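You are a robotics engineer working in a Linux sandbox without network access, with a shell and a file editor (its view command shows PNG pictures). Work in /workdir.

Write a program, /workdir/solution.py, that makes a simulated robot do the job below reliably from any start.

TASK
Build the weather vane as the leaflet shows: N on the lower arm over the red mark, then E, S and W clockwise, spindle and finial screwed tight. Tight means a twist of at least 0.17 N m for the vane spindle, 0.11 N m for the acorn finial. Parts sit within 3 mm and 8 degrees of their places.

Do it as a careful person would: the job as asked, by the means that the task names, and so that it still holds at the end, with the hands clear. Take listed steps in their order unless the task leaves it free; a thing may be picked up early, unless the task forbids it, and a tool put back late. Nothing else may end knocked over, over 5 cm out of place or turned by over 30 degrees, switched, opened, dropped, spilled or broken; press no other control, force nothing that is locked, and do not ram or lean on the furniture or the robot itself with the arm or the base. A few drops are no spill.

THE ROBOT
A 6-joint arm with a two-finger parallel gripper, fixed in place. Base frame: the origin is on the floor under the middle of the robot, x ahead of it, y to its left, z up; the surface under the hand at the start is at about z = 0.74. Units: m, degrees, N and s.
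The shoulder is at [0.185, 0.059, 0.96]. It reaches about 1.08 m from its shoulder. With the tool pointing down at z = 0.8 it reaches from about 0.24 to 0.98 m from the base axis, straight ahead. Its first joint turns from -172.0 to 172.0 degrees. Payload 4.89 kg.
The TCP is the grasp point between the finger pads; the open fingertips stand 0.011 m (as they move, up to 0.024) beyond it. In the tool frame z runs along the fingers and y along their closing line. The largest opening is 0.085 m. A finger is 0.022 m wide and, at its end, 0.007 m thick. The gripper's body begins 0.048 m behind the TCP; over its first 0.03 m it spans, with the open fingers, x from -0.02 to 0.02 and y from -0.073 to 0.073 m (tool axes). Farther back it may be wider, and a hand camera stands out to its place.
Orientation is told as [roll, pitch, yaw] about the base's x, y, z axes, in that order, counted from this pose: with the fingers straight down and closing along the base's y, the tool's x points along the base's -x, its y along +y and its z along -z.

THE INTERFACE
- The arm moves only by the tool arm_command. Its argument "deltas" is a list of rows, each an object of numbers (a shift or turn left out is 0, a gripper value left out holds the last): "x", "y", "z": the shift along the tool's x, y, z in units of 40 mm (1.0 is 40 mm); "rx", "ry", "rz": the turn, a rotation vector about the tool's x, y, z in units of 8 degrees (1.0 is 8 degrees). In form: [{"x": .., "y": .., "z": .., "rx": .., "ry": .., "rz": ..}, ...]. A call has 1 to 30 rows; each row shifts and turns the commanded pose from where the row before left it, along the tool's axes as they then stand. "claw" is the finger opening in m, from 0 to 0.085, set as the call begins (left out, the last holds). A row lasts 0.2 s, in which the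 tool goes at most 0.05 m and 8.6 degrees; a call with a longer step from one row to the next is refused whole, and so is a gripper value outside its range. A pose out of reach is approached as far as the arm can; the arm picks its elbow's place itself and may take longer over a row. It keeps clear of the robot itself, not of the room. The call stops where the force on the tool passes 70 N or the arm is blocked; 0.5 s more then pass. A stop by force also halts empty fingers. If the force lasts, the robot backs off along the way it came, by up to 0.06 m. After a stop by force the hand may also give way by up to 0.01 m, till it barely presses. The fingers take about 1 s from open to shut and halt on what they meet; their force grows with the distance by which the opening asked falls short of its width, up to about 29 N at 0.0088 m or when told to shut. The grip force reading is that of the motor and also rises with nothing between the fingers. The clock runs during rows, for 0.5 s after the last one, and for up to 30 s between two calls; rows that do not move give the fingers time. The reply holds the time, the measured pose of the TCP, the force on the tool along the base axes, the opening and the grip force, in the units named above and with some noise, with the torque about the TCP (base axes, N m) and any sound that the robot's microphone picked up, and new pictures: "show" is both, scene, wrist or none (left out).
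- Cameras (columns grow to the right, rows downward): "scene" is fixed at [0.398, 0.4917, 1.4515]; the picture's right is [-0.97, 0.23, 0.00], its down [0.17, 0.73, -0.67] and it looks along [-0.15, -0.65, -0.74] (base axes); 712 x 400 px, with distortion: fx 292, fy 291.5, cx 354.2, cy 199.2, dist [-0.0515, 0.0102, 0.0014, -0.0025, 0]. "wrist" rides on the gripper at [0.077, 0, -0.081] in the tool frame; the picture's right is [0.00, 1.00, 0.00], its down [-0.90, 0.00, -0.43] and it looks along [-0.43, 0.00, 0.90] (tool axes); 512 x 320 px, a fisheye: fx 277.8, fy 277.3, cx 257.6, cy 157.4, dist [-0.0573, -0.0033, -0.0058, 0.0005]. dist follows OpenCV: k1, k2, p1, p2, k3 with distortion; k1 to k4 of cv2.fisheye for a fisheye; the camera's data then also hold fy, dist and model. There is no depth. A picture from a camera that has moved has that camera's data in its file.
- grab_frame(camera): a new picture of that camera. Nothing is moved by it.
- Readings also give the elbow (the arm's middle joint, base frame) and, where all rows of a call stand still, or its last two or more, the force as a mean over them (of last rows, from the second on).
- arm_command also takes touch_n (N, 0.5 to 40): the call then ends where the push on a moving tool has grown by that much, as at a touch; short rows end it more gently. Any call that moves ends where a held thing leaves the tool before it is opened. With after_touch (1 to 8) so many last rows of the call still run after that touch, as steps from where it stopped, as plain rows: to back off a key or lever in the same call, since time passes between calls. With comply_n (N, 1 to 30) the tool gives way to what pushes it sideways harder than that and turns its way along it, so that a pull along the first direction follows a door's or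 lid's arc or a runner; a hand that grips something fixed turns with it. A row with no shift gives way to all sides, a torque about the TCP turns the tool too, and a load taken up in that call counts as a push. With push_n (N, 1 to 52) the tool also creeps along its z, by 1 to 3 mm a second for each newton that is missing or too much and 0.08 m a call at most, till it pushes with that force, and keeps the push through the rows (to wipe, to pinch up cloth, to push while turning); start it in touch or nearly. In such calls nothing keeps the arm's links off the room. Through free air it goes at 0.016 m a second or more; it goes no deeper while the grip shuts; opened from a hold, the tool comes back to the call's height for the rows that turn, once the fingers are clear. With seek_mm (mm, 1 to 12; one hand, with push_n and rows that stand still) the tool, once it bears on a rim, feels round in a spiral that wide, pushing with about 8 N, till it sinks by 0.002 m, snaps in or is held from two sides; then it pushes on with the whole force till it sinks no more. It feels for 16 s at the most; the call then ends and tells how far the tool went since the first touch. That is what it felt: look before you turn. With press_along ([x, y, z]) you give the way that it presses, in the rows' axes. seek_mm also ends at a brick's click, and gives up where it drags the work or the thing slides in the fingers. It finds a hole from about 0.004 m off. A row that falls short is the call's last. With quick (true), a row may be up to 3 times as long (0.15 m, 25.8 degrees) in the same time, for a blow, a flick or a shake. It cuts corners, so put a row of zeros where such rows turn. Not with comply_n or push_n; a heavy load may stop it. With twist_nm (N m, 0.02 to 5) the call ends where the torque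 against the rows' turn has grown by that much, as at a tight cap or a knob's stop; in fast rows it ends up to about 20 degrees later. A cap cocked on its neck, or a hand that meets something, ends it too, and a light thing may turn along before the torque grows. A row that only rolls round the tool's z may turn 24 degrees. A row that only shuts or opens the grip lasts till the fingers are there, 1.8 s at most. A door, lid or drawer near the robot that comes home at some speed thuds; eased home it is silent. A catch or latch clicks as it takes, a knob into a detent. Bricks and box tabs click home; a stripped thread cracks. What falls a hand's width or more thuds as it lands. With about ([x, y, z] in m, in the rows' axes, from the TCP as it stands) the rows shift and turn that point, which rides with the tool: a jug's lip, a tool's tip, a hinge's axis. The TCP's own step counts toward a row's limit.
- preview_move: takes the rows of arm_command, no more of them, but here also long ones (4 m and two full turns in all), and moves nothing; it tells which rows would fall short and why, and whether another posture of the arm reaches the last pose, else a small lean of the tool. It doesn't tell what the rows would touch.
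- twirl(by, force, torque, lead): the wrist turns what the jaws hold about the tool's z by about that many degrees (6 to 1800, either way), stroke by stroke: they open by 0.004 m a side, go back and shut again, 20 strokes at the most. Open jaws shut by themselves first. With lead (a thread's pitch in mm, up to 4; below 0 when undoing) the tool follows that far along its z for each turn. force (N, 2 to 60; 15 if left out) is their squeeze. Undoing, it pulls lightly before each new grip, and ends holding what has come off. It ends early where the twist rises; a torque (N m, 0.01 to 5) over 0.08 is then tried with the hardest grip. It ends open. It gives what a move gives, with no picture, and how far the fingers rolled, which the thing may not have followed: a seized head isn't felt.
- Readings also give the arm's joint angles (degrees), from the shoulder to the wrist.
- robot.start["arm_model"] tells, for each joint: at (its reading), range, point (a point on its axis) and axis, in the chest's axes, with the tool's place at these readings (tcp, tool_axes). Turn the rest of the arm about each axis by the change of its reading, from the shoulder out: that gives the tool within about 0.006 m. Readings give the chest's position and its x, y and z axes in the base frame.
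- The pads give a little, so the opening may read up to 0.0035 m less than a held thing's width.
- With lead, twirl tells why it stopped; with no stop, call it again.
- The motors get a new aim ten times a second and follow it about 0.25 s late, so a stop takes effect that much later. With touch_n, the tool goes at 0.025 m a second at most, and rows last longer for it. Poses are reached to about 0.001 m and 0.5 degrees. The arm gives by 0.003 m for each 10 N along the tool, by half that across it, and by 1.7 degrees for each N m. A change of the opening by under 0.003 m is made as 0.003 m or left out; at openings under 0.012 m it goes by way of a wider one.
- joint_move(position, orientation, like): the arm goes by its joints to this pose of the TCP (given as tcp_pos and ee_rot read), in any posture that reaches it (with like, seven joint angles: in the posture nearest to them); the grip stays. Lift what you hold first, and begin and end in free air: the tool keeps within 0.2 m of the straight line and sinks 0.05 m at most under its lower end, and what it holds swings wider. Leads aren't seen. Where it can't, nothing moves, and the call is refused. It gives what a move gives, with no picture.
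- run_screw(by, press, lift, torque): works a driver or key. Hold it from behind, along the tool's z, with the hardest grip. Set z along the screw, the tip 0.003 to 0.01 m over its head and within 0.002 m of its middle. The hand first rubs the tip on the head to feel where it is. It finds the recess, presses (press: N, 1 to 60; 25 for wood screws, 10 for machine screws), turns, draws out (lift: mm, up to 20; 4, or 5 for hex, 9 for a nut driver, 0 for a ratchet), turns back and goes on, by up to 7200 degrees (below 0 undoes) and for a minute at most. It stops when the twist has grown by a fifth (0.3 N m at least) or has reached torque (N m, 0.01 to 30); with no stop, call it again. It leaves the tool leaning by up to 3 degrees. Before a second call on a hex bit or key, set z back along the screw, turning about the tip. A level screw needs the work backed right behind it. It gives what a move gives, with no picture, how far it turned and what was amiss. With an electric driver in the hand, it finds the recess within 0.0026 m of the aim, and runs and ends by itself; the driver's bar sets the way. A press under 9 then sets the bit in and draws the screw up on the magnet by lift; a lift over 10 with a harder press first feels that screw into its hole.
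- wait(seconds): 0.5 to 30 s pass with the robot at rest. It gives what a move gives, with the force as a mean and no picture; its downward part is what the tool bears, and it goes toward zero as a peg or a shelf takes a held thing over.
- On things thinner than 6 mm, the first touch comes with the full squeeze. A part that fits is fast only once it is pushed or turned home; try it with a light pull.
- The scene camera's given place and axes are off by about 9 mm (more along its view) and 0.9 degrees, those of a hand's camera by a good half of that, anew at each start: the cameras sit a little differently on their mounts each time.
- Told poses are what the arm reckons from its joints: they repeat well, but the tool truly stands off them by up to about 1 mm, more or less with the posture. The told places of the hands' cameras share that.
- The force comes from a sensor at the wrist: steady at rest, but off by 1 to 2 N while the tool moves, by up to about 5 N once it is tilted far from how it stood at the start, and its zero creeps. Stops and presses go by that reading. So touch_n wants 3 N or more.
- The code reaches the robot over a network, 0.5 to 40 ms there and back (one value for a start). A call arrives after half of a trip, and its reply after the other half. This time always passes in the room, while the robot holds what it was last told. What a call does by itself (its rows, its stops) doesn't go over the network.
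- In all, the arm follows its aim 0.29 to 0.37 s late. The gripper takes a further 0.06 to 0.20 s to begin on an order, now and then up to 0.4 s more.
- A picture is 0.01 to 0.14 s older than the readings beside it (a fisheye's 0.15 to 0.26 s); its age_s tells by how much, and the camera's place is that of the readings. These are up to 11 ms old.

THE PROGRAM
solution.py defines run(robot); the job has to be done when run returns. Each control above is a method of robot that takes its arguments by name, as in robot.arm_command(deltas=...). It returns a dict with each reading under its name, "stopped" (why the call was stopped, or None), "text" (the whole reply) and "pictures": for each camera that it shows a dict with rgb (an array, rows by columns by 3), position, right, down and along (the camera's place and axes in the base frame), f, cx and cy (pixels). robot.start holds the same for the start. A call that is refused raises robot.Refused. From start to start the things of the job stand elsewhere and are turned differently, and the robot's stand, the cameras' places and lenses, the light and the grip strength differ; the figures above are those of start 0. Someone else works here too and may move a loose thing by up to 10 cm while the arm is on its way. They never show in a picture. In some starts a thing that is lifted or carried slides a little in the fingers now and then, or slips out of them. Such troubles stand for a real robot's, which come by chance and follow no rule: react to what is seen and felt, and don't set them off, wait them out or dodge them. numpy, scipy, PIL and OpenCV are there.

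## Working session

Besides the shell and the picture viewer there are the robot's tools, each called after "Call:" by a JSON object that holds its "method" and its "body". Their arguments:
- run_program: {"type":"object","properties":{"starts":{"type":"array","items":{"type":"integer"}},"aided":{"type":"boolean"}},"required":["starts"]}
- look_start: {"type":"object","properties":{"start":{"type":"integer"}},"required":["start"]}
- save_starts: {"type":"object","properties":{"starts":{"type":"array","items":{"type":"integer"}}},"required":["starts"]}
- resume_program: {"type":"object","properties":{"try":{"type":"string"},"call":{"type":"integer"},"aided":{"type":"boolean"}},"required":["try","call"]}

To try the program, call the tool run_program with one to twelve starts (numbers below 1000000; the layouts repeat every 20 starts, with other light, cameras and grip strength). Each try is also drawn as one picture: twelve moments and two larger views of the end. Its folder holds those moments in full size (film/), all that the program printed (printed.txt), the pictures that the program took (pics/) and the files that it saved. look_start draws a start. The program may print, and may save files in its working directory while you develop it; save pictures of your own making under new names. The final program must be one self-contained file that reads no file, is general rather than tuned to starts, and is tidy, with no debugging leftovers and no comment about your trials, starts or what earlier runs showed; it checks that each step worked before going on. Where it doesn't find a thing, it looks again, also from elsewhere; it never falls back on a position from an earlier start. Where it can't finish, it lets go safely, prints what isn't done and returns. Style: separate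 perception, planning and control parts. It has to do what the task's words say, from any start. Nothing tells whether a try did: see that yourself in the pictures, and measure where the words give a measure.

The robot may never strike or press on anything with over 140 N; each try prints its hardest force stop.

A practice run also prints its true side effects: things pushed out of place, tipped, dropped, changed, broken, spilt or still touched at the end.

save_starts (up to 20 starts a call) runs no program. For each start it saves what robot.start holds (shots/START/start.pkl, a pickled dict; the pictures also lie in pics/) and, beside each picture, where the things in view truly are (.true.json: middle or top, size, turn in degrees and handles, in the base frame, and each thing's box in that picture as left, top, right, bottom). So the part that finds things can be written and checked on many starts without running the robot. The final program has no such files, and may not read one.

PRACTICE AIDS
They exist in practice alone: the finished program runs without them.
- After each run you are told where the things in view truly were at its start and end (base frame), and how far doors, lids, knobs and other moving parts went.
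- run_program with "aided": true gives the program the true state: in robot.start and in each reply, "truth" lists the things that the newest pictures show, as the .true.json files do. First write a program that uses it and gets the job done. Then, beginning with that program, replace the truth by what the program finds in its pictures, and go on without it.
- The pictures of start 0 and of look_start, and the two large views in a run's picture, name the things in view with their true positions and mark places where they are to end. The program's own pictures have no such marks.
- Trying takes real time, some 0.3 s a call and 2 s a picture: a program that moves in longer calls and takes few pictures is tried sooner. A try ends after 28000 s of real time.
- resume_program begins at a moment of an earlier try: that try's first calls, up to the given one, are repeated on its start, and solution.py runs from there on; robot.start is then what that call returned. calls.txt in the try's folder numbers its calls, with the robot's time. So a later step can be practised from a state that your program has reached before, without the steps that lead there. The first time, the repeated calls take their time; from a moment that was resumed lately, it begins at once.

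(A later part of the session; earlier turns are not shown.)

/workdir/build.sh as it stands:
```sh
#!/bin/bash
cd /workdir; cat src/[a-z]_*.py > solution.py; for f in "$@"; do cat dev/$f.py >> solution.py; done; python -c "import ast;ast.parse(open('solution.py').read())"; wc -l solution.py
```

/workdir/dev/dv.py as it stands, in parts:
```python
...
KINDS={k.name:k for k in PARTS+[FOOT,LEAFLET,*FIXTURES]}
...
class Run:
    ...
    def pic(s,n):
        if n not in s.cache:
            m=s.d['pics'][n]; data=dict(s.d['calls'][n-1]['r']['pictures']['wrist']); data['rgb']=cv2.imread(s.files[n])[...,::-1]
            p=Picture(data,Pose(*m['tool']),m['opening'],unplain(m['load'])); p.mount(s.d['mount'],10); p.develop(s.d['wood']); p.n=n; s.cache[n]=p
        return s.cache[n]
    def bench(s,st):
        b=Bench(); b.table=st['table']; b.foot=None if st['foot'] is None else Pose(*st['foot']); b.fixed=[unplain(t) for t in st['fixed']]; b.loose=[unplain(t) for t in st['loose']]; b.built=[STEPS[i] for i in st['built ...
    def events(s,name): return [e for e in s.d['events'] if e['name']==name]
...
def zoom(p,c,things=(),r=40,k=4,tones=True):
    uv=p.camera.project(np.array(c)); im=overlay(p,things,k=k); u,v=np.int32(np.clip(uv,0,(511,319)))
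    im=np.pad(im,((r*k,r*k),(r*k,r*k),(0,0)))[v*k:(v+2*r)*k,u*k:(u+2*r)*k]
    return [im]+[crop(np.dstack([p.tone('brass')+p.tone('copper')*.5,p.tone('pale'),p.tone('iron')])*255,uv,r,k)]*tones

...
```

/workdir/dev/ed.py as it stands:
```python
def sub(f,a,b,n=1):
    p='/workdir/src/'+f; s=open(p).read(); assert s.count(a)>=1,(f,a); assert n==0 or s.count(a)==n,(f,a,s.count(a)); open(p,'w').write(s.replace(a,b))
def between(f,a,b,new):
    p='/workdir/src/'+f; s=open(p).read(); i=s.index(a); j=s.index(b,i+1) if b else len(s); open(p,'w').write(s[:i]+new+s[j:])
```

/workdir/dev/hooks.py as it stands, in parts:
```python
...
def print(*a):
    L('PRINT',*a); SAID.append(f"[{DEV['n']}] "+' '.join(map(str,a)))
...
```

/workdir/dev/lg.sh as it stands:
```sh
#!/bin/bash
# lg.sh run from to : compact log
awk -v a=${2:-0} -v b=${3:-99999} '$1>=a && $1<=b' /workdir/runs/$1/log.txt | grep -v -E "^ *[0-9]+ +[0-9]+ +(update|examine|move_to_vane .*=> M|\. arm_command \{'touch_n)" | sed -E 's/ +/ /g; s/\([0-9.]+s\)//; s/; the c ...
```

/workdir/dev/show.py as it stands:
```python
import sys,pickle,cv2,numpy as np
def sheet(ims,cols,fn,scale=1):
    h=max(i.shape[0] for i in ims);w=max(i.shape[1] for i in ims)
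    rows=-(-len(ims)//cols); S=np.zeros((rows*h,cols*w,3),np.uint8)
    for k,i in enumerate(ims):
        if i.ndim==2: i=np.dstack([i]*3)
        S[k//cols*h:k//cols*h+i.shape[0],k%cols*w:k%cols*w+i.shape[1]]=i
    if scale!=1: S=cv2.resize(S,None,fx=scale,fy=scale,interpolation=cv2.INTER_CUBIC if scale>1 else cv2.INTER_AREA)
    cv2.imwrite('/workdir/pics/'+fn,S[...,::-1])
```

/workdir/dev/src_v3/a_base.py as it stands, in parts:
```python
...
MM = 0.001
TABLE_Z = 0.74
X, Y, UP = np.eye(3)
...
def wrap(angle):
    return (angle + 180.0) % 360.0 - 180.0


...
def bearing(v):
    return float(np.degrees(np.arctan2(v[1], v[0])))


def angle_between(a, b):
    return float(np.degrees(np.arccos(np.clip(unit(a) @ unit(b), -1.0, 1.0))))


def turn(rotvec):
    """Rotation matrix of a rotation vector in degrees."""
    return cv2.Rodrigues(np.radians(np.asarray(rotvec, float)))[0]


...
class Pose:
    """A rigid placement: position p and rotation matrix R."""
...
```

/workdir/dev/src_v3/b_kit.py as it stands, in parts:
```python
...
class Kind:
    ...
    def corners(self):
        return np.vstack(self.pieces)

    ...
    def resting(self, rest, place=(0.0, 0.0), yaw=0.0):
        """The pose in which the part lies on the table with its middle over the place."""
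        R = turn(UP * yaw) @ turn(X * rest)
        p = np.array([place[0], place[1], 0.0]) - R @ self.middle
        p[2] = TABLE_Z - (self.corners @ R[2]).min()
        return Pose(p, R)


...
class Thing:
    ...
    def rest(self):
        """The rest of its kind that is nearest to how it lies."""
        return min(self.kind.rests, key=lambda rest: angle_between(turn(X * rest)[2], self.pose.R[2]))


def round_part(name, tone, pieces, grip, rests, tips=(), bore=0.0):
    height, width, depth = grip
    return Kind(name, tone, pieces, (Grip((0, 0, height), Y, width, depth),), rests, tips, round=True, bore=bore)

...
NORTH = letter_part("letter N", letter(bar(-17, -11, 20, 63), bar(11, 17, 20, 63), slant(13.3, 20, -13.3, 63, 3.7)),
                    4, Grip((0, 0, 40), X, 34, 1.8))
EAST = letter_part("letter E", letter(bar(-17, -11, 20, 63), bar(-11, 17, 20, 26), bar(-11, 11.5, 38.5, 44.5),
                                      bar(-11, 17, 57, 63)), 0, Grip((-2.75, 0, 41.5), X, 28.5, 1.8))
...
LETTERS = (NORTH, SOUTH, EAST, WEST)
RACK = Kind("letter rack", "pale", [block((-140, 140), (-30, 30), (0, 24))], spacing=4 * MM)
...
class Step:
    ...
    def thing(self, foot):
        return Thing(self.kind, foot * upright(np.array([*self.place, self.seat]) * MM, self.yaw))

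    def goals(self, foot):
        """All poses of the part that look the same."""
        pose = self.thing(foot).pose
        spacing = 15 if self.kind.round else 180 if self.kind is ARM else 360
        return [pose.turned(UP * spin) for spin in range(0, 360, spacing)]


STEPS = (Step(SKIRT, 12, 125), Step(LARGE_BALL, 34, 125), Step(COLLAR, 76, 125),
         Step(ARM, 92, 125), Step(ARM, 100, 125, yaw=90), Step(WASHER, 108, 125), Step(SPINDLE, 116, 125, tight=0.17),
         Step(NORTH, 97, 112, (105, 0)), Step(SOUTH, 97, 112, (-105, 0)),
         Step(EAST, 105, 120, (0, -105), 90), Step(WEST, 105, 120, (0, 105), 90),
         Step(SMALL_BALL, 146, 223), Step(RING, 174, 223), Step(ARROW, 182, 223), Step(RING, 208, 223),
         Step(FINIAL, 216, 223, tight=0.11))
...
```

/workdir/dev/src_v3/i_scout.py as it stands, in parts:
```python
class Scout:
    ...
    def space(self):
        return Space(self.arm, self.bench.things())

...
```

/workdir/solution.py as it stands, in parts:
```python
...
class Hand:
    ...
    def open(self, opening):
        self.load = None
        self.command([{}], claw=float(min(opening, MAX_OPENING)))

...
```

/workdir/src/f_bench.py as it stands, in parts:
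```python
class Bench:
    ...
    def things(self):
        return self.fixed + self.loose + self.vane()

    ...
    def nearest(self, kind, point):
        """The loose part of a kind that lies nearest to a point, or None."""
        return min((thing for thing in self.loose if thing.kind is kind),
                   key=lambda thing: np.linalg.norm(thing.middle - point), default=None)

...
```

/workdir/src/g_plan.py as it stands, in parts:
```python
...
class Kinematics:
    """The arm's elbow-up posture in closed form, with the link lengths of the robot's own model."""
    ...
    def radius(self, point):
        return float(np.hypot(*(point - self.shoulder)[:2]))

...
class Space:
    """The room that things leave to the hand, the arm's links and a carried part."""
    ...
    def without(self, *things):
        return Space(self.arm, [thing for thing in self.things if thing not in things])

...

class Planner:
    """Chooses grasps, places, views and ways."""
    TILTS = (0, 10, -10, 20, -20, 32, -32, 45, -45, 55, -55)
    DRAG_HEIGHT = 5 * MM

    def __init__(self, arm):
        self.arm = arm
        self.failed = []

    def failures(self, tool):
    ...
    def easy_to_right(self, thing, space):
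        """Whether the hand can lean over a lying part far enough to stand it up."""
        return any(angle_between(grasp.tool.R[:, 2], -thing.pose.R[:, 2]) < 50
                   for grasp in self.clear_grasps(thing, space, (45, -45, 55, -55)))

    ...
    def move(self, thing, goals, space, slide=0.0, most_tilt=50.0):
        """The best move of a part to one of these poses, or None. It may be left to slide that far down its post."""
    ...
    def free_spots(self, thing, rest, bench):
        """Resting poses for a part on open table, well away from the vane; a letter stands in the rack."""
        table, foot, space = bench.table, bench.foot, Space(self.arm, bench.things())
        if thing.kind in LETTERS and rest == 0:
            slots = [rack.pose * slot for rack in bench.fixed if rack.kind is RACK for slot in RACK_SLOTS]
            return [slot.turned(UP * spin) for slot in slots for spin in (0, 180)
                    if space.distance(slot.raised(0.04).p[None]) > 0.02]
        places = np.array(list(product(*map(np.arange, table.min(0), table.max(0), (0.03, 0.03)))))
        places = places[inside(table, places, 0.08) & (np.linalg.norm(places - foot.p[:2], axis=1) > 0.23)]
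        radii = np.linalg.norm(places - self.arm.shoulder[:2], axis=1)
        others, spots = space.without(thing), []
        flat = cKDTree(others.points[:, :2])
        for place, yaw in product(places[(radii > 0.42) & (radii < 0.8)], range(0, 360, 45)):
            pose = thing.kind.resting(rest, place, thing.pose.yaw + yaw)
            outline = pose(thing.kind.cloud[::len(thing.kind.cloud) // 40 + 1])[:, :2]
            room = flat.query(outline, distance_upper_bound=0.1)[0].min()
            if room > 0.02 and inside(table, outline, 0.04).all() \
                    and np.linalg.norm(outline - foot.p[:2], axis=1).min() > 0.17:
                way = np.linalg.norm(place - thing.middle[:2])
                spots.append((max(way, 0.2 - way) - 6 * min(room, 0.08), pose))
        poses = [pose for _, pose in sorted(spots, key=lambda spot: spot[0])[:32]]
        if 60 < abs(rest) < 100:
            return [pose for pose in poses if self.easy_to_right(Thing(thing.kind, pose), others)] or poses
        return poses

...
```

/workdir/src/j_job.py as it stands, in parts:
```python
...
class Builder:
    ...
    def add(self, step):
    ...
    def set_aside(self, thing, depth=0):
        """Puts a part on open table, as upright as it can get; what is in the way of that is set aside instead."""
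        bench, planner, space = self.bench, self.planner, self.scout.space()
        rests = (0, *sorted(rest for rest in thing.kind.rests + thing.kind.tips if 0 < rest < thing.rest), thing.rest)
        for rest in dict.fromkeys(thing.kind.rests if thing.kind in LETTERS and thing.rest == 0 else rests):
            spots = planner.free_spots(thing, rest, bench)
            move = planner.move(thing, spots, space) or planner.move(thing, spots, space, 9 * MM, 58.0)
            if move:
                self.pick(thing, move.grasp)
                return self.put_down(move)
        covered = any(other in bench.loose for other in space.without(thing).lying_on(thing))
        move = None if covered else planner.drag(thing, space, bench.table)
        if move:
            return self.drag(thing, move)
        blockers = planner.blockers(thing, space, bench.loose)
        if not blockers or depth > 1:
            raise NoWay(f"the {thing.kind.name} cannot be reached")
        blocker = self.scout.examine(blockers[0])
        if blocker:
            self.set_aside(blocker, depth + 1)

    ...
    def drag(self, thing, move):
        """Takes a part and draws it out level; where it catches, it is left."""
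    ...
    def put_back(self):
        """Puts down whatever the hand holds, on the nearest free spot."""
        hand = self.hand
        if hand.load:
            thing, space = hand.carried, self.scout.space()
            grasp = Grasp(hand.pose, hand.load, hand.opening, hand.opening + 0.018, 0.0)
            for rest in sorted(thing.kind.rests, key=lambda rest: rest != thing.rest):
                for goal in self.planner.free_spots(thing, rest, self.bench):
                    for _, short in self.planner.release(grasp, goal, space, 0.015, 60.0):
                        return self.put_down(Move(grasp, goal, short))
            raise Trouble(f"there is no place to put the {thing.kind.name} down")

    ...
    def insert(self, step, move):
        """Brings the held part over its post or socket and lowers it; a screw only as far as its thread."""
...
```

```bash
cd /workdir/dev; export OMP_NUM_THREADS=1; cat > x85.py <<'E'
from dv import *
rng=np.random.default_rng(int(sys.argv[1]))
for name in ('041_start137','041_start135','041_start140','041_start141')[int(sys.argv[1])::2]:
  r=Run(name); arm=Kinematics(r.d['start'])
  evs=[e for e in r.events('last_look') if KINDS[e['args'][0][0]] in LETTERS]
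  seen=set()
  for e in evs:
    kind=KINDS[e['args'][0][0]]
    if kind in seen or kind not in (NORTH,EAST): continue
    seen.add(kind)
    for trial in range(4):
        b=r.bench(e['state']); pl=Planner(arm); old=b.nearest(kind,b.foot.p); b.loose.remove(old)
        spots=pl.free_spots(old,90,b); place=spots[rng.integers(len(spots))](kind.middle)
        R=turn(UP*rng.uniform(0,360))@turn(Y*rng.choice([90,-90])); p=place-R@kind.middle; p[2]=TABLE_Z-(kind.corners@R[2]).min()
        t=Thing(kind,Pose(p,R)); b.loose.append(t); sp=Space(arm,b.things()); t0=time.time()
        step=[s for s in STEPS if s.kind is kind][0]
        direct=pl.move(t,step.goals(b.foot),sp,0,50.)
        rack=pl.free_spots(t,0,b); m=pl.move(t,rack,sp) or pl.move(t,rack,sp,9*MM,58.)
        print(name,kind.name,'top dir',round(wrap(bearing(R[:,2])-bearing(place-arm.shoulder))),'r',round(arm.radius(place),2),'direct',bool(direct),'rack',bool(m),'easy',pl.easy_to_right(t,sp.without(t)),f'{time.time()-t0:.1f}',flush=True)
E
python3 x85.py 0 > a.txt & python3 x85.py 1 > b.txt; wait; cat a.txt b.txt
```

```text
041_start137 letter N top dir -79 r 0.76 direct True rack True easy True 0.4
041_start137 letter N top dir 7 r 0.73 direct False rack False easy False 0.5
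041_start137 letter N top dir 152 r 0.76 direct True rack True easy True 0.3
041_start137 letter N top dir 84 r 0.73 direct True rack True easy True 0.3
041_start140 letter N top dir 144 r 0.74 direct True rack True easy True 0.4
041_start140 letter N top dir 178 r 0.79 direct False rack False easy False 0.3
041_start140 letter N top dir -177 r 0.77 direct True rack True easy True 0.3
041_start140 letter N top dir -124 r 0.79 direct True rack True easy True 0.5
041_start140 letter E top dir 3 r 0.74 direct False rack False easy False 0.4
041_start140 letter E top dir 140 r 0.74 direct False rack True easy True 0.4
041_start140 letter E top dir 42 r 0.79 direct False rack False easy False 0.5
041_start140 letter E top dir 41 r 0.74 direct False rack False easy False 0.4
041_start135 letter N top dir 148 r 0.79 direct True rack True easy True 0.3
041_start135 letter N top dir -31 r 0.78 direct False rack False easy False 0.5
041_start135 letter N top dir 138 r 0.76 direct False rack True easy True 0.3
041_start135 letter N top dir -47 r 0.76 direct False rack False easy False 0.5
041_start141 letter N top dir -177 r 0.78 direct True rack True easy True 0.3
041_start141 letter N top dir 13 r 0.77 direct False rack False easy False 0.5
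041_start141 letter N top dir -79 r 0.77 direct False rack True easy True 0.4
041_start141 letter N top dir 158 r 0.74 direct False rack True easy True 0.2
041_start141 letter E top dir 142 r 0.77 direct False rack True easy True 0.4
041_start141 letter E top dir 94 r 0.77 direct False rack True easy True 0.4
041_start141 letter E top dir -82 r 0.77 direct False rack True easy True 0.4
041_start141 letter E top dir -14 r 0.78 direct False rack False easy False 0.2
```

```bash
cd /workdir; python3 - <<'E'
import sys; sys.path.insert(0,'dev')
from ed import *
sub('b_kit.py','''        """The pose in which the part lies on the table with its middle over the place."""
        R = turn(UP * yaw) @ turn(X * rest)
        p =''','''        return self.lying(turn(UP * yaw) @ turn(X * rest), place)

    def lying(self, R, place):
        """The pose in which the part, turned like this, lies on the table with its middle over the place."""
        p =''')
sub('b_kit.py','''        return min(self.kind.rests, key=lambda rest: angle_between(turn(X * rest)[2], self.pose.R[2]))
''','''        return min(self.kind.rests, key=lambda rest: angle_between(turn(X * rest)[2], self.pose.R[2]))

    @property
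    def on_edge(self):
        return self.kind in LETTERS and abs(self.pose.R[2, 1]) < 0.1 and self.pose.lean > 50
''')
f='g_plan.py'
sub(f,'''        """Resting poses for a part on open table, well away from the vane; a letter stands in the rack."""''',
'''        """Poses for a part on open table, well away from the vane, in a rest or (None) the way up that it is now.
        An upright letter stands in the rack."""''')
sub(f,'''        others, spots = space.without(thing), []
''','''        others, spots = space.without(thing), []
        attitude = thing.pose.R if rest is None else thing.kind.resting(rest, yaw=thing.pose.yaw).R
''')
sub(f,"pose = thing.kind.resting(rest, place, thing.pose.yaw + yaw)","pose = thing.kind.lying(turn(UP * yaw) @ attitude, place)")
sub(f,"if 60 < abs(rest) < 100:","if 60 < angle_between(attitude[2], UP) < 110:")
f='j_job.py'
sub(f,'''        rests = (0, *sorted(rest for rest in thing.kind.rests + thing.kind.tips if 0 < rest < thing.rest), thing.rest)
        for rest in dict.fromkeys(thing.kind.rests if thing.kind in LETTERS and thing.rest == 0 else rests):
''','''        for rest in better_rests(thing):
''')
sub(f,"for rest in sorted(thing.kind.rests, key=lambda rest: rest != thing.rest):","for rest in (*sorted(thing.kind.rests, key=lambda rest: rest != thing.rest), None):")
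sub('g_plan.py','''class Planner:
''','''def better_rests(thing):
    """The rests in which a part may be set aside, from upright to how it lies now."""
    kind = thing.kind
    if thing.on_edge:
        return 0, None
    if kind in LETTERS and thing.rest == 0:
        return kind.rests
    return tuple(dict.fromkeys((0, *sorted(r for r in kind.rests + kind.tips if 0 < r < thing.rest), thing.rest)))


class Planner:
''')
E
cd dev; export OMP_NUM_THREADS=1; cat >> x85.py <<'E'
        if not m:
            t0=time.time(); S=pl.free_spots(t,None,b); m=pl.move(t,S,sp) or pl.move(t,S,sp,9*MM,58.)
            if m:
                b.loose.remove(t); t=Thing(kind,m.goal); b.loose.append(t); sp=Space(arm,b.things())
                direct=pl.move(t,step.goals(b.foot),sp,0,50.)
                rack=pl.free_spots(t,0,b); m2=pl.move(t,rack,sp) or pl.move(t,rack,sp,9*MM,58.)
            print('   relay',len(S),bool(m),m and (bool(direct),bool(m2),t.on_edge),f'{time.time()-t0:.1f}')
E
python3 x85.py 0 > a.txt & python3 x85.py 1 > b.txt; wait; cat a.txt b.txt | grep -B1 relay
```

```text
041_start137 letter N top dir 7 r 0.73 direct False rack False easy False 0.5
   relay 19 True (False, True, True) 1.3
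--
041_start140 letter N top dir 178 r 0.79 direct False rack False easy False 0.3
   relay 21 True (True, True, True) 1.3
--
041_start140 letter E top dir 3 r 0.74 direct False rack False easy False 0.5
   relay 19 True (False, True, True) 1.6
--
041_start140 letter E top dir 42 r 0.79 direct False rack False easy False 0.6
   relay 21 True (False, True, True) 1.4
041_start140 letter E top dir 41 r 0.74 direct False rack False easy False 0.5
   relay 16 True (False, True, True) 1.6
--
041_start135 letter N top dir -31 r 0.78 direct False rack False easy False 0.5
   relay 22 True (False, True, True) 1.6
--
041_start135 letter N top dir -47 r 0.76 direct False rack False easy False 0.5
   relay 19 True (True, True, True) 1.5
--
041_start141 letter N top dir 13 r 0.77 direct False rack False easy False 0.5
   relay 19 True (True, True, True) 1.3
--
041_start141 letter E top dir -14 r 0.78 direct False rack False easy False 0.3
   relay 23 True (False, True, True) 1.4
```

```bash
cd /workdir; ./build.sh hooks inject && python3 -c "import ast;ast.parse(open('solution.py').read())"; awk 'length>120' src/*; sleep 1; ps aux --sort=-%cpu | head -3 | cut -c1-150
```

```text
2480 solution.py
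USER       PID %CPU %MEM    VSZ   RSS TTY      STAT START   TIME COMMAND
root         1  0.4  0.3  68288 15052 ?        S<Ll Dec24   5:36 /process_api --firecracker-init --addr 0.0.0.0:2024 --max-ws-buffer-size 32768 --bloc
```

Call:
{"method": "run_program", "body": {"starts": [135,137,138,139,142,143,144,145], "aided": true}}

```text
start 135: the program ran to its end; ended at 1855 s after 654 calls; force stops 0; side effects: none; picture: runs/042_start135/film.png
truly, at the start (base frame, m): vane foot middle [0.552, -0.276, 0.803], turned 90.0 degrees; iron skirt middle [0.322, -0.321, 0.751], turned -16.0 degrees; large copper ball middle [0.45, -0.088, 0.761], turned -164.0 degrees; wide brass collar middle [0.192, -0.37, 0.748], turned 77.0 degrees; compass arm middle [0.79, -0.116, 0.762], turned -152.0 degrees; compass arm middle [0.858, -0.147, 0.762], turned -136.0 degrees; iron washer middle [0.34, -0.223, 0.744], turned 110.0 degrees; small copper ball middle [0.31, -0.596, 0.754], turned 6.0 degrees; small brass ring middle [0.243, -0.388, 0.744], turned 146.0 degrees; vane arrow middle [0.437, -0.513, 0.78], turned 145.0 degrees; small brass ring middle [0.258, -0.473, 0.744], turned 74.0 degrees; east letter middle [0.732, 0.054, 0.78], turned -141.0 degrees; north letter middle [0.677, 0.01, 0.78], turned -141.0 degrees; west letter middle [0.623, -0.033, 0.78], turned -141.0 degrees; south letter middle [0.568, -0.077, 0.78], turned -141.0 degrees; vane spindle middle [0.21, -0.444, 0.794], turned -144.0 degrees
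truly, at the end (base frame, m): vane foot middle [0.552, -0.276, 0.803], turned 90.0 degrees; iron skirt middle [0.552, -0.275, 0.763], turned 7.0 degrees; large copper ball middle [0.553, -0.275, 0.795], turned -178.0 degrees; compass arm middle [0.552, -0.276, 0.842], turned 90.0 degrees; compass arm middle [0.552, -0.276, 0.85], turned 179.0 degrees; iron washer middle [0.553, -0.275, 0.852], turned 126.0 degrees; small copper ball middle [0.552, -0.276, 0.9], turned 34.0 degrees; small brass ring middle [0.552, -0.276, 0.95], turned 176.0 degrees; vane arrow middle [0.552, -0.255, 0.95], turned 90.0 degrees; east letter middle [0.657, -0.277, 0.876], turned 179.0 degrees; north letter middle [0.552, -0.171, 0.868], turned 89.0 degrees; west letter middle [0.447, -0.274, 0.876], turned -180.0 degrees; south letter middle [0.552, -0.38, 0.868], turned 90.0 degrees; vane spindle middle [0.552, -0.276, 0.909], turned -115.0 degrees; acorn finial middle [0.552, -0.276, 0.975], turned -124.0 degrees
built 16 calls 654 pics 190 2192s; [89] The iron skirt: the iron skirt left the fingers. / [211] The compass arm: the compass arm left the fingers. / [355] The letter N: the letter N left the fingers. / [654] The weather vane is built.

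start 137: the program ran to its end; ended at 2027 s after 755 calls; force stops 0; side effects: none; picture: runs/042_start137/film.png
truly, at the start (base frame, m): vane foot middle [0.411, -0.413, 0.803], turned -136.0 degrees; iron skirt middle [0.15, -0.659, 0.751], turned -46.0 degrees; large copper ball middle [0.259, -0.565, 0.761], turned -84.0 degrees; wide brass collar middle [0.336, -0.534, 0.748], turned -122.0 degrees; compass arm middle [0.64, -0.132, 0.75], turned -136.0 degrees; compass arm middle [0.801, -0.371, 0.762], turned -129.0 degrees; iron washer middle [0.51, -0.483, 0.744], turned 39.0 degrees; small copper ball middle [0.59, -0.521, 0.754], turned -10.0 degrees; small brass ring middle [0.294, -0.656, 0.744], turned 133.0 degrees; vane arrow middle [0.359, -0.728, 0.78], turned -150.0 degrees; small brass ring middle [0.461, -0.509, 0.744], turned 63.0 degrees; east letter middle [0.747, -0.173, 0.78], turned -134.0 degrees; north letter middle [0.698, -0.224, 0.78], turned -134.0 degrees; west letter middle [0.65, -0.274, 0.78], turned -134.0 degrees; south letter middle [0.602, -0.325, 0.78], turned -134.0 degrees; vane spindle middle [0.213, -0.71, 0.794], turned -168.0 degrees
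truly, at the end (base frame, m): vane foot middle [0.411, -0.413, 0.803], turned -136.0 degrees; iron skirt middle [0.411, -0.414, 0.763], turned -19.0 degrees; large copper ball middle [0.412, -0.413, 0.795], turned 70.0 degrees; compass arm middle [0.411, -0.413, 0.842], turned 45.0 degrees; compass arm middle [0.412, -0.413, 0.85], turned 134.0 degrees; iron washer middle [0.412, -0.413, 0.852], turned 29.0 degrees; small copper ball middle [0.411, -0.413, 0.9], turned -20.0 degrees; vane arrow middle [0.396, -0.428, 0.95], turned -135.0 degrees; small brass ring middle [0.412, -0.413, 0.95], turned 2.0 degrees; east letter middle [0.338, -0.339, 0.876], turned -46.0 degrees; north letter middle [0.337, -0.487, 0.868], turned -135.0 degrees; west letter middle [0.485, -0.488, 0.876], turned -45.0 degrees; south letter middle [0.485, -0.339, 0.868], turned -135.0 degrees; vane spindle middle [0.411, -0.413, 0.909], turned -148.0 degrees; acorn finial middle [0.411, -0.413, 0.975], turned -95.0 degrees
built 16 calls 755 pics 206 2274s; [95] The large copper ball: the large copper ball left the fingers. / [262] The iron washer: the iron washer left the fingers. / [307] The spindle: the spindle left the fingers. / [414] The letter N: the letter N left the fingers. / [513] The letter E: the letter E left the fingers. / [622] The small brass ring: the small brass ring left the fingers. / [755] The weather vane is built.

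start 138: the program ran to its end; ended at 1911 s after 731 calls; force stops 0; side effects: none; picture: runs/042_start138/film.png
truly, at the start (base frame, m): vane foot middle [0.439, -0.398, 0.803], turned -31.0 degrees; iron skirt middle [0.351, -0.296, 0.751], turned -163.0 degrees; large copper ball middle [0.236, -0.694, 0.761], turned 117.0 degrees; wide brass collar middle [0.171, -0.534, 0.748], turned 98.0 degrees; compass arm middle [0.67, -0.236, 0.75], turned -143.0 degrees; compass arm middle [0.681, -0.352, 0.76], turned 37.0 degrees; iron washer middle [0.513, -0.543, 0.744], turned -87.0 degrees; small copper ball middle [0.524, -0.706, 0.754], turned 81.0 degrees; small brass ring middle [0.289, -0.382, 0.744], turned 0.0 degrees; vane arrow middle [0.326, -0.534, 0.768], turned 132.0 degrees; small brass ring middle [0.116, -0.572, 0.744], turned 113.0 degrees; east letter middle [0.575, -0.062, 0.78], turned -135.0 degrees; north letter middle [0.525, -0.111, 0.78], turned -135.0 degrees; west letter middle [0.475, -0.161, 0.78], turned -135.0 degrees; south letter middle [0.425, -0.21, 0.78], turned -135.0 degrees; vane spindle middle [0.253, -0.622, 0.794], turned -124.0 degrees
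truly, at the end (base frame, m): vane foot middle [0.439, -0.399, 0.803], turned -31.0 degrees; iron skirt middle [0.439, -0.398, 0.763], turned -156.0 degrees; large copper ball middle [0.439, -0.399, 0.795], turned 130.0 degrees; compass arm middle [0.439, -0.399, 0.85], turned 59.0 degrees; compass arm middle [0.439, -0.398, 0.842], turned -31.0 degrees; iron washer middle [0.439, -0.398, 0.852], turned -97.0 degrees; small copper ball middle [0.439, -0.398, 0.9], turned 128.0 degrees; small brass ring middle [0.439, -0.399, 0.918], turned 47.0 degrees; vane arrow middle [0.457, -0.409, 0.95], turned -30.0 degrees; small brass ring middle [0.439, -0.398, 0.95], turned 152.0 degrees; east letter middle [0.385, -0.488, 0.876], turned 59.0 degrees; north letter middle [0.529, -0.452, 0.868], turned -34.0 degrees; west letter middle [0.494, -0.309, 0.876], turned 59.0 degrees; south letter middle [0.349, -0.345, 0.868], turned -30.0 degrees; vane spindle middle [0.439, -0.399, 0.909], turned -137.0 degrees; acorn finial middle [0.439, -0.399, 0.975], turned 35.0 degrees
built 16 calls 731 pics 212 2243s; [98] The iron skirt: the iron skirt left the fingers. / [340] The letter N: the letter N left the fingers. / [387] The letter S: the letter S left the fingers. / [644] The acorn finial: the acorn finial left the fingers. / [731] The weather vane is built.

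start 139: the program ran to its end; ended at 1808 s after 729 calls; force stops 0; side effects: none; picture: runs/042_start139/film.png
truly, at the start (base frame, m): vane foot middle [0.349, -0.337, 0.803], turned 136.0 degrees; iron skirt middle [0.288, -0.468, 0.751], turned 48.0 degrees; large copper ball middle [0.506, -0.392, 0.761], turned -180.0 degrees; wide brass collar middle [0.42, -0.538, 0.748], turned -141.0 degrees; compass arm middle [0.491, -0.077, 0.75], turned 49.0 degrees; compass arm middle [0.839, -0.22, 0.75], turned -134.0 degrees; iron washer middle [0.191, -0.524, 0.744], turned 71.0 degrees; small copper ball middle [0.151, -0.456, 0.754], turned -38.0 degrees; small brass ring middle [0.374, -0.737, 0.744], turned 92.0 degrees; vane arrow middle [0.279, -0.713, 0.768], turned 137.0 degrees; small brass ring middle [0.221, -0.745, 0.744], turned -87.0 degrees; east letter middle [0.644, -0.039, 0.78], turned -115.0 degrees; north letter middle [0.614, -0.102, 0.78], turned -115.0 degrees; west letter middle [0.584, -0.165, 0.78], turned -115.0 degrees; south letter middle [0.555, -0.229, 0.78], turned -115.0 degrees; vane spindle middle [0.123, -0.53, 0.794], turned -122.0 degrees
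truly, at the end (base frame, m): vane foot middle [0.349, -0.337, 0.803], turned 136.0 degrees; iron skirt middle [0.349, -0.336, 0.763], turned 52.0 degrees; large copper ball middle [0.349, -0.337, 0.795], turned 163.0 degrees; compass arm middle [0.349, -0.337, 0.842], turned -44.0 degrees; compass arm middle [0.349, -0.337, 0.85], turned 46.0 degrees; iron washer middle [0.349, -0.336, 0.852], turned 115.0 degrees; small copper ball middle [0.349, -0.337, 0.9], turned -101.0 degrees; small brass ring middle [0.349, -0.337, 0.918], turned 152.0 degrees; vane arrow middle [0.333, -0.323, 0.95], turned 137.0 degrees; small brass ring middle [0.349, -0.337, 0.95], turned -71.0 degrees; east letter middle [0.422, -0.261, 0.876], turned -134.0 degrees; north letter middle [0.274, -0.264, 0.868], turned 136.0 degrees; west letter middle [0.276, -0.412, 0.876], turned -134.0 degrees; south letter middle [0.425, -0.409, 0.868], turned 136.0 degrees; vane spindle middle [0.349, -0.337, 0.909], turned -126.0 degrees; acorn finial middle [0.349, -0.337, 0.975], turned -177.0 degrees
built 16 calls 729 pics 186 2154s; [391] The letter S: the letter S left the fingers. / [486] The letter W: the letter W left the fingers. / [555] The small copper ball: the small copper ball left the fingers. / [729] The weather vane is built.

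start 142: the program ran to its end; ended at 1671 s after 623 calls; force stops 0; side effects: none; picture: runs/042_start142/film.png
truly, at the start (base frame, m): vane foot middle [0.614, -0.424, 0.803], turned 56.0 degrees; iron skirt middle [0.501, -0.356, 0.751], turned 155.0 degrees; large copper ball middle [0.425, -0.437, 0.761], turned 104.0 degrees; wide brass collar middle [0.305, -0.401, 0.748], turned 39.0 degrees; compass arm middle [0.55, -0.13, 0.755], turned 41.0 degrees; compass arm middle [0.818, -0.249, 0.762], turned -162.0 degrees; iron washer middle [0.226, -0.581, 0.744], turned 107.0 degrees; small copper ball middle [0.41, -0.318, 0.754], turned -148.0 degrees; small brass ring middle [0.515, -0.743, 0.744], turned -22.0 degrees; vane arrow middle [0.596, -0.741, 0.768], turned -38.0 degrees; small brass ring middle [0.504, -0.185, 0.744], turned -35.0 degrees; east letter middle [0.686, -0.099, 0.78], turned -137.0 degrees; north letter middle [0.635, -0.147, 0.78], turned -137.0 degrees; west letter middle [0.583, -0.195, 0.78], turned -137.0 degrees; south letter middle [0.532, -0.243, 0.78], turned -137.0 degrees; vane spindle middle [0.334, -0.695, 0.794], turned -158.0 degrees
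truly, at the end (base frame, m): vane foot middle [0.591, -0.486, 0.803], turned 60.0 degrees; iron skirt middle [0.59, -0.486, 0.763], turned 140.0 degrees; large copper ball middle [0.59, -0.486, 0.795], turned 107.0 degrees; compass arm middle [0.591, -0.486, 0.85], turned -31.0 degrees; compass arm middle [0.591, -0.486, 0.842], turned 59.0 degrees; iron washer middle [0.59, -0.487, 0.852], turned 139.0 degrees; small copper ball middle [0.591, -0.486, 0.9], turned -153.0 degrees; small brass ring middle [0.591, -0.486, 0.918], turned 18.0 degrees; vane arrow middle [0.602, -0.468, 0.95], turned 60.0 degrees; small brass ring middle [0.59, -0.486, 0.95], turned -80.0 degrees; east letter middle [0.68, -0.54, 0.876], turned 149.0 degrees; north letter middle [0.644, -0.396, 0.868], turned 59.0 degrees; west letter middle [0.501, -0.432, 0.876], turned 150.0 degrees; south letter middle [0.537, -0.577, 0.868], turned 60.0 degrees; vane spindle middle [0.591, -0.486, 0.909], turned -158.0 degrees; acorn finial middle [0.591, -0.486, 0.975], turned 18.0 degrees
built 16 calls 623 pics 180 1922s; [316] The letter N: the letter N left the fingers. / [359] The letter S: the letter S left the fingers. / [554] The acorn finial: the acorn finial left the fingers. / [623] The weather vane is built.

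start 143: the program ran to its end; ended at 1763 s after 637 calls; force stops 0; side effects: none; picture: runs/042_start143/film.png
truly, at the start (base frame, m): vane foot middle [0.666, -0.38, 0.803], turned -46.0 degrees; iron skirt middle [0.517, -0.23, 0.751], turned -21.0 degrees; large copper ball middle [0.351, -0.54, 0.761], turned 103.0 degrees; wide brass collar middle [0.244, -0.649, 0.748], turned 169.0 degrees; compass arm middle [0.811, -0.144, 0.75], turned 21.0 degrees; compass arm middle [0.887, -0.239, 0.76], turned 60.0 degrees; iron washer middle [0.442, -0.423, 0.744], turned 50.0 degrees; small copper ball middle [0.444, -0.339, 0.754], turned -49.0 degrees; small brass ring middle [0.473, -0.287, 0.744], turned -54.0 degrees; vane arrow middle [0.466, -0.689, 0.768], turned -51.0 degrees; small brass ring middle [0.619, -0.514, 0.744], turned -110.0 degrees; east letter middle [0.765, -0.03, 0.78], turned -148.0 degrees; north letter middle [0.706, -0.067, 0.78], turned -148.0 degrees; west letter middle [0.647, -0.105, 0.78], turned -148.0 degrees; south letter middle [0.587, -0.142, 0.78], turned -148.0 degrees; vane spindle middle [0.33, -0.673, 0.794], turned -133.0 degrees
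truly, at the end (base frame, m): vane foot middle [0.666, -0.38, 0.803], turned -46.0 degrees; iron skirt middle [0.666, -0.379, 0.763], turned -35.0 degrees; large copper ball middle [0.666, -0.38, 0.795], turned 132.0 degrees; compass arm middle [0.666, -0.38, 0.85], turned 44.0 degrees; compass arm middle [0.666, -0.38, 0.842], turned -46.0 degrees; iron washer middle [0.665, -0.379, 0.852], turned 61.0 degrees; small copper ball middle [0.666, -0.38, 0.9], turned -41.0 degrees; small brass ring middle [0.666, -0.38, 0.918], turned -63.0 degrees; vane arrow middle [0.681, -0.395, 0.95], turned -47.0 degrees; small brass ring middle [0.666, -0.38, 0.95], turned -125.0 degrees; east letter middle [0.591, -0.453, 0.876], turned 43.0 degrees; north letter middle [0.739, -0.456, 0.868], turned -46.0 degrees; west letter middle [0.741, -0.307, 0.876], turned 43.0 degrees; south letter middle [0.594, -0.305, 0.868], turned -46.0 degrees; vane spindle middle [0.666, -0.38, 0.909], turned 142.0 degrees; acorn finial middle [0.666, -0.38, 0.975], turned 60.0 degrees
built 16 calls 637 pics 178 2116s; [85] The iron skirt: the fingers shut to 0 mm, not to 52 mm. / [205] The compass arm: the compass arm left the fingers. / [392] The letter E: the letter E left the fingers. / [439] The letter W: the letter W left the fingers. / [637] The weather vane is built.

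start 144: the program ran to its end; ended at 1920 s after 737 calls; force stops 0; side effects: none; picture: runs/042_start144/film.png
truly, at the start (base frame, m): vane foot middle [0.452, -0.38, 0.803], turned 143.0 degrees; iron skirt middle [0.415, -0.23, 0.751], turned -148.0 degrees; large copper ball middle [0.31, -0.434, 0.761], turned -63.0 degrees; wide brass collar middle [0.22, -0.439, 0.748], turned -163.0 degrees; compass arm middle [0.764, -0.064, 0.75], turned -129.0 degrees; compass arm middle [0.867, -0.214, 0.757], turned -21.0 degrees; iron washer middle [0.621, -0.36, 0.744], turned -65.0 degrees; small copper ball middle [0.279, -0.329, 0.754], turned 133.0 degrees; small brass ring middle [0.147, -0.654, 0.744], turned 139.0 degrees; vane arrow middle [0.499, -0.541, 0.769], turned 40.0 degrees; small brass ring middle [0.382, -0.288, 0.744], turned -60.0 degrees; east letter middle [0.651, -0.01, 0.78], turned -135.0 degrees; north letter middle [0.602, -0.059, 0.78], turned -135.0 degrees; west letter middle [0.552, -0.108, 0.78], turned -135.0 degrees; south letter middle [0.503, -0.158, 0.78], turned -135.0 degrees; vane spindle middle [0.217, -0.614, 0.794], turned -155.0 degrees
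truly, at the end (base frame, m): vane foot middle [0.452, -0.379, 0.803], turned 143.0 degrees; iron skirt middle [0.452, -0.38, 0.763], turned -150.0 degrees; large copper ball middle [0.452, -0.379, 0.795], turned -41.0 degrees; wide brass collar middle [0.451, -0.379, 0.823], turned -124.0 degrees; compass arm middle [0.452, -0.379, 0.842], turned 144.0 degrees; compass arm middle [0.452, -0.379, 0.85], turned -128.0 degrees; iron washer middle [0.451, -0.379, 0.852], turned -63.0 degrees; small copper ball middle [0.451, -0.38, 0.9], turned 170.0 degrees; small brass ring middle [0.451, -0.379, 0.95], turned 175.0 degrees; vane arrow middle [0.435, -0.366, 0.95], turned 141.0 degrees; small brass ring middle [0.452, -0.379, 0.918], turned -68.0 degrees; east letter middle [0.516, -0.296, 0.876], turned -127.0 degrees; north letter middle [0.367, -0.317, 0.868], turned 143.0 degrees; west letter middle [0.388, -0.463, 0.876], turned -127.0 degrees; south letter middle [0.536, -0.442, 0.868], turned 143.0 degrees; vane spindle middle [0.452, -0.379, 0.909], turned -151.0 degrees
built 16 calls 737 pics 199 2212s; [213] The compass arm: the compass arm left the fingers. / [257] The iron washer: the iron washer left the fingers. / [469] The letter E: the letter E left the fingers. / [511] The letter W: the letter W left the fingers. / [737] The weather vane is built.

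start 145: the program ran to its end; ended at 1451 s after 591 calls; force stops 0; side effects: none; picture: runs/042_start145/film.png
truly, at the start (base frame, m): vane foot middle [0.652, -0.353, 0.803], turned -137.0 degrees; iron skirt middle [0.473, -0.387, 0.751], turned 23.0 degrees; large copper ball middle [0.422, -0.467, 0.761], turned -59.0 degrees; wide brass collar middle [0.533, -0.574, 0.748], turned -122.0 degrees; compass arm middle [0.854, -0.259, 0.762], turned -134.0 degrees; compass arm middle [0.868, -0.36, 0.762], turned -153.0 degrees; iron washer middle [0.389, -0.787, 0.744], turned -35.0 degrees; small copper ball middle [0.313, -0.494, 0.754], turned -110.0 degrees; small brass ring middle [0.713, -0.44, 0.744], turned 153.0 degrees; vane arrow middle [0.604, -0.529, 0.768], turned -33.0 degrees; small brass ring middle [0.395, -0.665, 0.744], turned 62.0 degrees; east letter middle [0.875, -0.011, 0.78], turned -116.0 degrees; north letter middle [0.845, -0.074, 0.78], turned -116.0 degrees; west letter middle [0.814, -0.137, 0.78], turned -116.0 degrees; south letter middle [0.784, -0.2, 0.78], turned -116.0 degrees; vane spindle middle [0.486, -0.679, 0.794], turned -108.0 degrees
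truly, at the end (base frame, m): vane foot middle [0.652, -0.353, 0.803], turned -137.0 degrees; iron skirt middle [0.651, -0.353, 0.763], turned 36.0 degrees; large copper ball middle [0.652, -0.353, 0.795], turned -45.0 degrees; wide brass collar middle [0.652, -0.353, 0.823], turned -108.0 degrees; compass arm middle [0.652, -0.353, 0.85], turned 133.0 degrees; compass arm middle [0.652, -0.353, 0.842], turned -137.0 degrees; iron washer middle [0.652, -0.353, 0.852], turned -8.0 degrees; small copper ball middle [0.313, -0.494, 0.754], turned -110.0 degrees; small brass ring middle [0.334, -0.597, 0.744], turned 108.0 degrees; vane arrow middle [0.604, -0.529, 0.768], turned -33.0 degrees; small brass ring middle [0.395, -0.665, 0.744], turned 62.0 degrees; east letter middle [0.876, -0.01, 0.78], turned -117.0 degrees; north letter middle [0.856, -0.05, 0.785], turned -114.0 degrees; west letter middle [0.814, -0.137, 0.78], turned -116.0 degrees; south letter middle [0.784, -0.2, 0.78], turned -116.0 degrees; vane spindle middle [0.652, -0.353, 0.909], turned -112.0 degrees
built 7 calls 591 pics 190 1717s; [370] The letter N: the letter N left the fingers. / [390] The letter N: the letter N cannot be reached. / [410] The letter N: the letter N cannot be reached. / [430] The letter N: the letter N cannot be reached. / [450] The letter N: the letter N cannot be reached. / [470] The letter N: the letter N cannot be reached. / [490] The letter N: the letter N cannot be reached. / [510] The letter N: the
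```

```bash
cd /workdir; dev/lg.sh 042_start145 360 412 | cut -c1-200 | head -30; dev/lg.sh 042_start144 690 740 | cut -c1-200 | grep -E "finial|PRINT" | head; cd dev; export OMP_NUM_THREADS=1; cat > x86.py <<'E'
from dv import *
r=Run('042_start145'); e=r.events('set_aside')[-3]; b=r.bench(e['state'])
for t in b.things():
    if t.kind in LETTERS or t.kind is RACK: print(t.kind.name,(t.middle*1000).round(),round(t.pose.yaw),round(t.pose.lean),t.pose.R[2])
ns=[n for n in sorted(r.d['pics']) if e['n']-16<n<=e['n']]
N=b.nearest(NORTH,b.foot.p)
sheet([zoom(r.pic(n),N.middle,[N],r=100,k=2,tones=False)[0] for n in ns[-6:]],3,'a.png')
E
python3 x86.py
```

```text
 360 919 found letter N@[844, -73, 40]y-116l0<err[-0.7, 0.6, 0.5] y-116 l0>
 360 919 pick letter N@[844, -73, 40]y-116l0<err[-0.7, 0.6, 0.5] y-116 l0> G(P[842.6, -77.0, 809.1]y-115.7l180 w6/24 c0.3)
 362 924 last_look letter N@[844, -73, 40]y-116l0<err[-0.7, 0.6, 0.5] y-116 l0> pic362 => P[0.4, 3.1, 0.0]y-0.2l0 
 364 929 feel P[842.7, -77.0, 809.1]y-116.0l180 5 => True P[843.1, -77.9, 808.9]y-115.8l180[0.6, 0.5, 0.6] 
 366 931 . {'claw': 0.0} [0.8423, -0.0771, 0.8088] w 0.006 F [0.7, 0.2, 1.4] 
 367 934 insert letter N M(G(P[842.6, -77.0, 809.1]y-115.7l180 w6/24 c0.3) -> P[575.1, -424.6, 836.6]y-136.8l0 s0)
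 368 936 INJECT DROP letter N [0.8421, -0.0769, 0.9333]
 369 938 . {'claw': 0.02} [0.8421, -0.0769, 0.9333] w 0.02 F [0.0, 0.2, 0.0] heard: thud
 370 939 . {'claw': 0.0} [0.8421, -0.0769, 0.9333] w 0.0 F [0.2, 0.1, 0.3] 
 370 939 PRINT The letter N: the letter N left the fingers.
 370 939 recover letter N
 372 942 look_around [0.842, -0.077, 0.933]
 378 956 found letter N@[856, -49, 44]y-119l79<err[0.2, 0.8, -1.5] y-114 l75>
 378 956 complete letter N
 382 967 found letter N@[856, -51, 44]y-114l75<err[-0.3, -0.9, -1.0] y-114 l75>
 382 967 move_to_vane letter N@[856, -51, 44]y-114l75<err[-0.3, -0.9, -1.0] y-114 l75> letter N => None 
 382 967 set_aside letter N@[856, -51, 44]y-114l75<err[-0.3, -0.9, -1.0] y-114 l75>
 386 976 found letter E@[875, -9, 40]y-117l0<err[-1.0, 0.6, 0.5] y-117 l0>
 386 976 set_aside letter E@[875, -9, 40]y-117l0<err[-1.0, 0.6, 0.5] y-117 l0> 1
 390 989 found letter N@[856, -51, 43]y-114l75<err[-0.0, -0.6, -1.7] y-114 l75>
 390 989 set_aside letter N@[856, -51, 43]y-114l75<err[-0.0, -0.6, -1.7] y-114 l75> 2
 390 989 PRINT The letter N: the letter N cannot be reached.
 390 989 recover letter N
 392 994 look_around [0.824, -0.052, 0.912]
 398 1006 complete letter N
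 402 1015 found letter N@[856, -50, 44]y-114l74<err[-0.2, -0.5, -1.2] y-114 l75>
 402 1015 move_to_vane letter N@[856, -50, 44]y-114l74<err[-0.2, -0.5, -1.2] y-114 l75> letter N => None 
 402 1015 set_aside letter N@[856, -50, 44]y-114l74<err[-0.2, -0.5, -1.2] y-114 l75>
 406 1024 found letter E@[875, -9, 41]y-117l0<err[-0.9, 0.5, 0.5] y-117 l0>
 406 1024 set_aside letter E@[875, -9, 41]y-117l0<err[-0.9, 0.5, 0.5] y-117 l0> 1
 701 1689 found acorn finial@[245, -626, 21]y0l0<err[-0.6, -0.2, 0.5] y-173 l0>
 701 1689 pick acorn finial@[245, -626, 21]y0l0<err[-0.6, -0.2, 0.5] y-173 l0> G(P[245.4, -626.2, 776.5]y90.3l180 w24/42 c0.0)
 703 1693 last_look acorn finial@[245, -626, 21]y0l0<err[-0.6, -0.2, 0.5] y-173 l0> pic703 => P[0.3, 0.3, 0.0]y-0.0l0 
 707 1701 insert acorn finial M(G(P[245.4, -626.2, 776.5]y90.3l180 w24/42 c0.0) -> P[450.5, -378.9, 955.8]y38.3l0 s0)
 715 1713 screw acorn finial
 724 1893 seen_on_vane acorn finial [pic722 pic724] => acorn finial@[451, -379, 236]y143l0 
 724 1893 on_vane acorn finial => acorn finial@[451, -379, 236]y143l0 
 737 1920 PRINT The weather vane is built.
letter rack [ 829. -105.  752.] -116 0 [0. 0. 1.]
letter W [ 814. -136.  780.] -116 0 [-0. -0.  1.]
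letter S [ 783. -199.  780.] -115 0 [ 0. -0.  1.]
letter E [875.  -9. 780.] -117 0 [ 0. -0.  1.]
letter N [856. -51. 784.] -114 75 [0.96 0.   0.27]
```

View /workdir/pics/a.png

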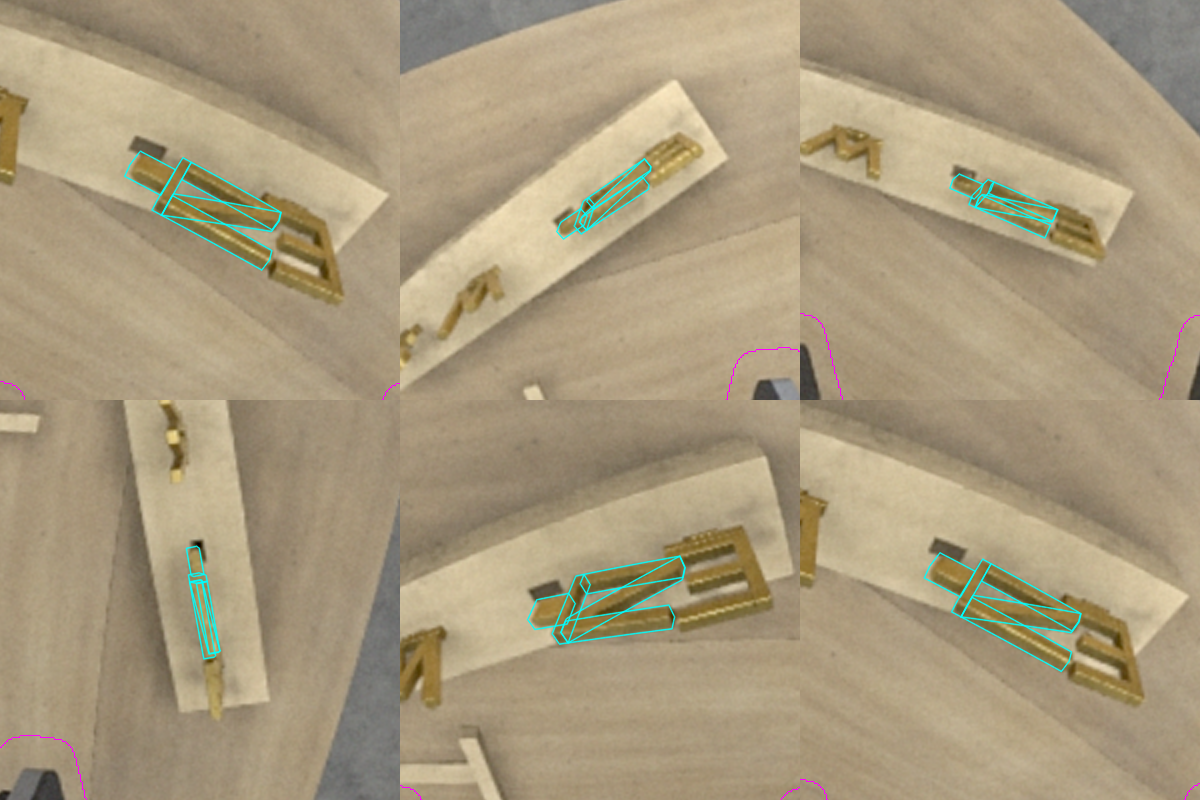

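```bash
cd /workdir; python3 - <<'E'
import sys; sys.path.insert(0,'dev')
from ed import *
f='j_job.py'
sub(f,'''        """Puts a part on open table, as upright as it can get; what is in the way of that is set aside instead."""
''','''        """Puts a part on open table, as upright as it can get; what is in the way of that is set aside instead.
        Where parts lie interlocked, one is drawn out sideways."""
''')
sub(f,"move = None if covered else planner.drag(thing, space, bench.table)","move = None if covered and depth < 2 else planner.drag(thing, space, bench.table)")
E
cd dev; export OMP_NUM_THREADS=1; cat > x87.py <<'E'
from dv import *
r=Run('042_start145'); arm=Kinematics(r.d['start'])
for e in r.events('set_aside'):
    if e['args'][0][0]!='letter N' or len(e['args'])<2: continue
    b=r.bench(e['state']); pl=Planner(arm); sp=Space(arm,b.things())
    t=b.nearest(NORTH,b.foot.p); t0=time.time()
    m=pl.drag(t,sp,b.table); print(e['n'],m and (m.grasp.tool.p*1000,m.grasp.tool.R[:,2],m.grasp.width,(m.goal.p-t.pose.p)*1000,m.short),time.time()-t0)
E
python3 x87.py
```

```text
390 (array([861.89, -36.98, 803.67]), array([ 0.,  0., -1.]), 0.006, array([-48.3 ,  12.94, -22.83]), np.float64(0.012)) 0.9326612949371338
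410 (array([861.56, -36.89, 804.33]), array([ 0.,  0., -1.]), 0.006, array([-48.3 ,  12.94, -23.59]), np.float64(0.012)) 0.8427574634552002
430 (array([861.71, -36.81, 803.96]), array([ 0.,  0., -1.]), 0.006, array([-48.3 ,  12.94, -23.2 ]), np.float64(0.012)) 0.932234525680542
450 (array([861.4 , -36.88, 804.55]), array([ 0.,  0., -1.]), 0.006, array([-48.3 ,  12.94, -23.93]), np.float64(0.012)) 0.9169800281524658
470 (array([862.11, -37.09, 803.54]), array([ 0.,  0., -1.]), 0.006, array([-48.3 ,  12.94, -22.63]), np.float64(0.012)) 0.9198722839355469
490 (array([861.1 , -36.51, 805.4 ]), array([ 0.,  0., -1.]), 0.006, array([-48.3 ,  12.94, -24.62]), np.float64(0.012)) 0.9114656448364258
510 (array([857.38, -50.63, 800.41]), array([ 0.,  0., -1.]), np.float64(0.016838703197883276), array([ 50. ,   0. , -21.6]), np.float64(0.012)) 0.7375280857086182
530 (array([861.58, -36.91, 804.53]), array([ 0.,  0., -1.]), 0.006, array([-48.3 ,  12.94, -23.8 ]), np.float64(0.012)) 0.9036135673522949
550 (array([861.74, -37.01, 804.42]), array([ 0.,  0., -1.]), 0.006, array([-48.3 ,  12.94, -23.65]), np.float64(0.012)) 0.9878015518188477
570 (array([861.49, -37.  , 804.5 ]), array([ 0.,  0., -1.]), 0.006, array([-48.3 ,  12.94, -23.79]), np.float64(0.012)) 0.9174065589904785
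590 (array([861.44, -36.86, 804.64]), array([ 0.,  0., -1.]), 0.006, array([-48.3 ,  12.94, -24.03]), np.float64(0.012)) 0.8463900089263916
```

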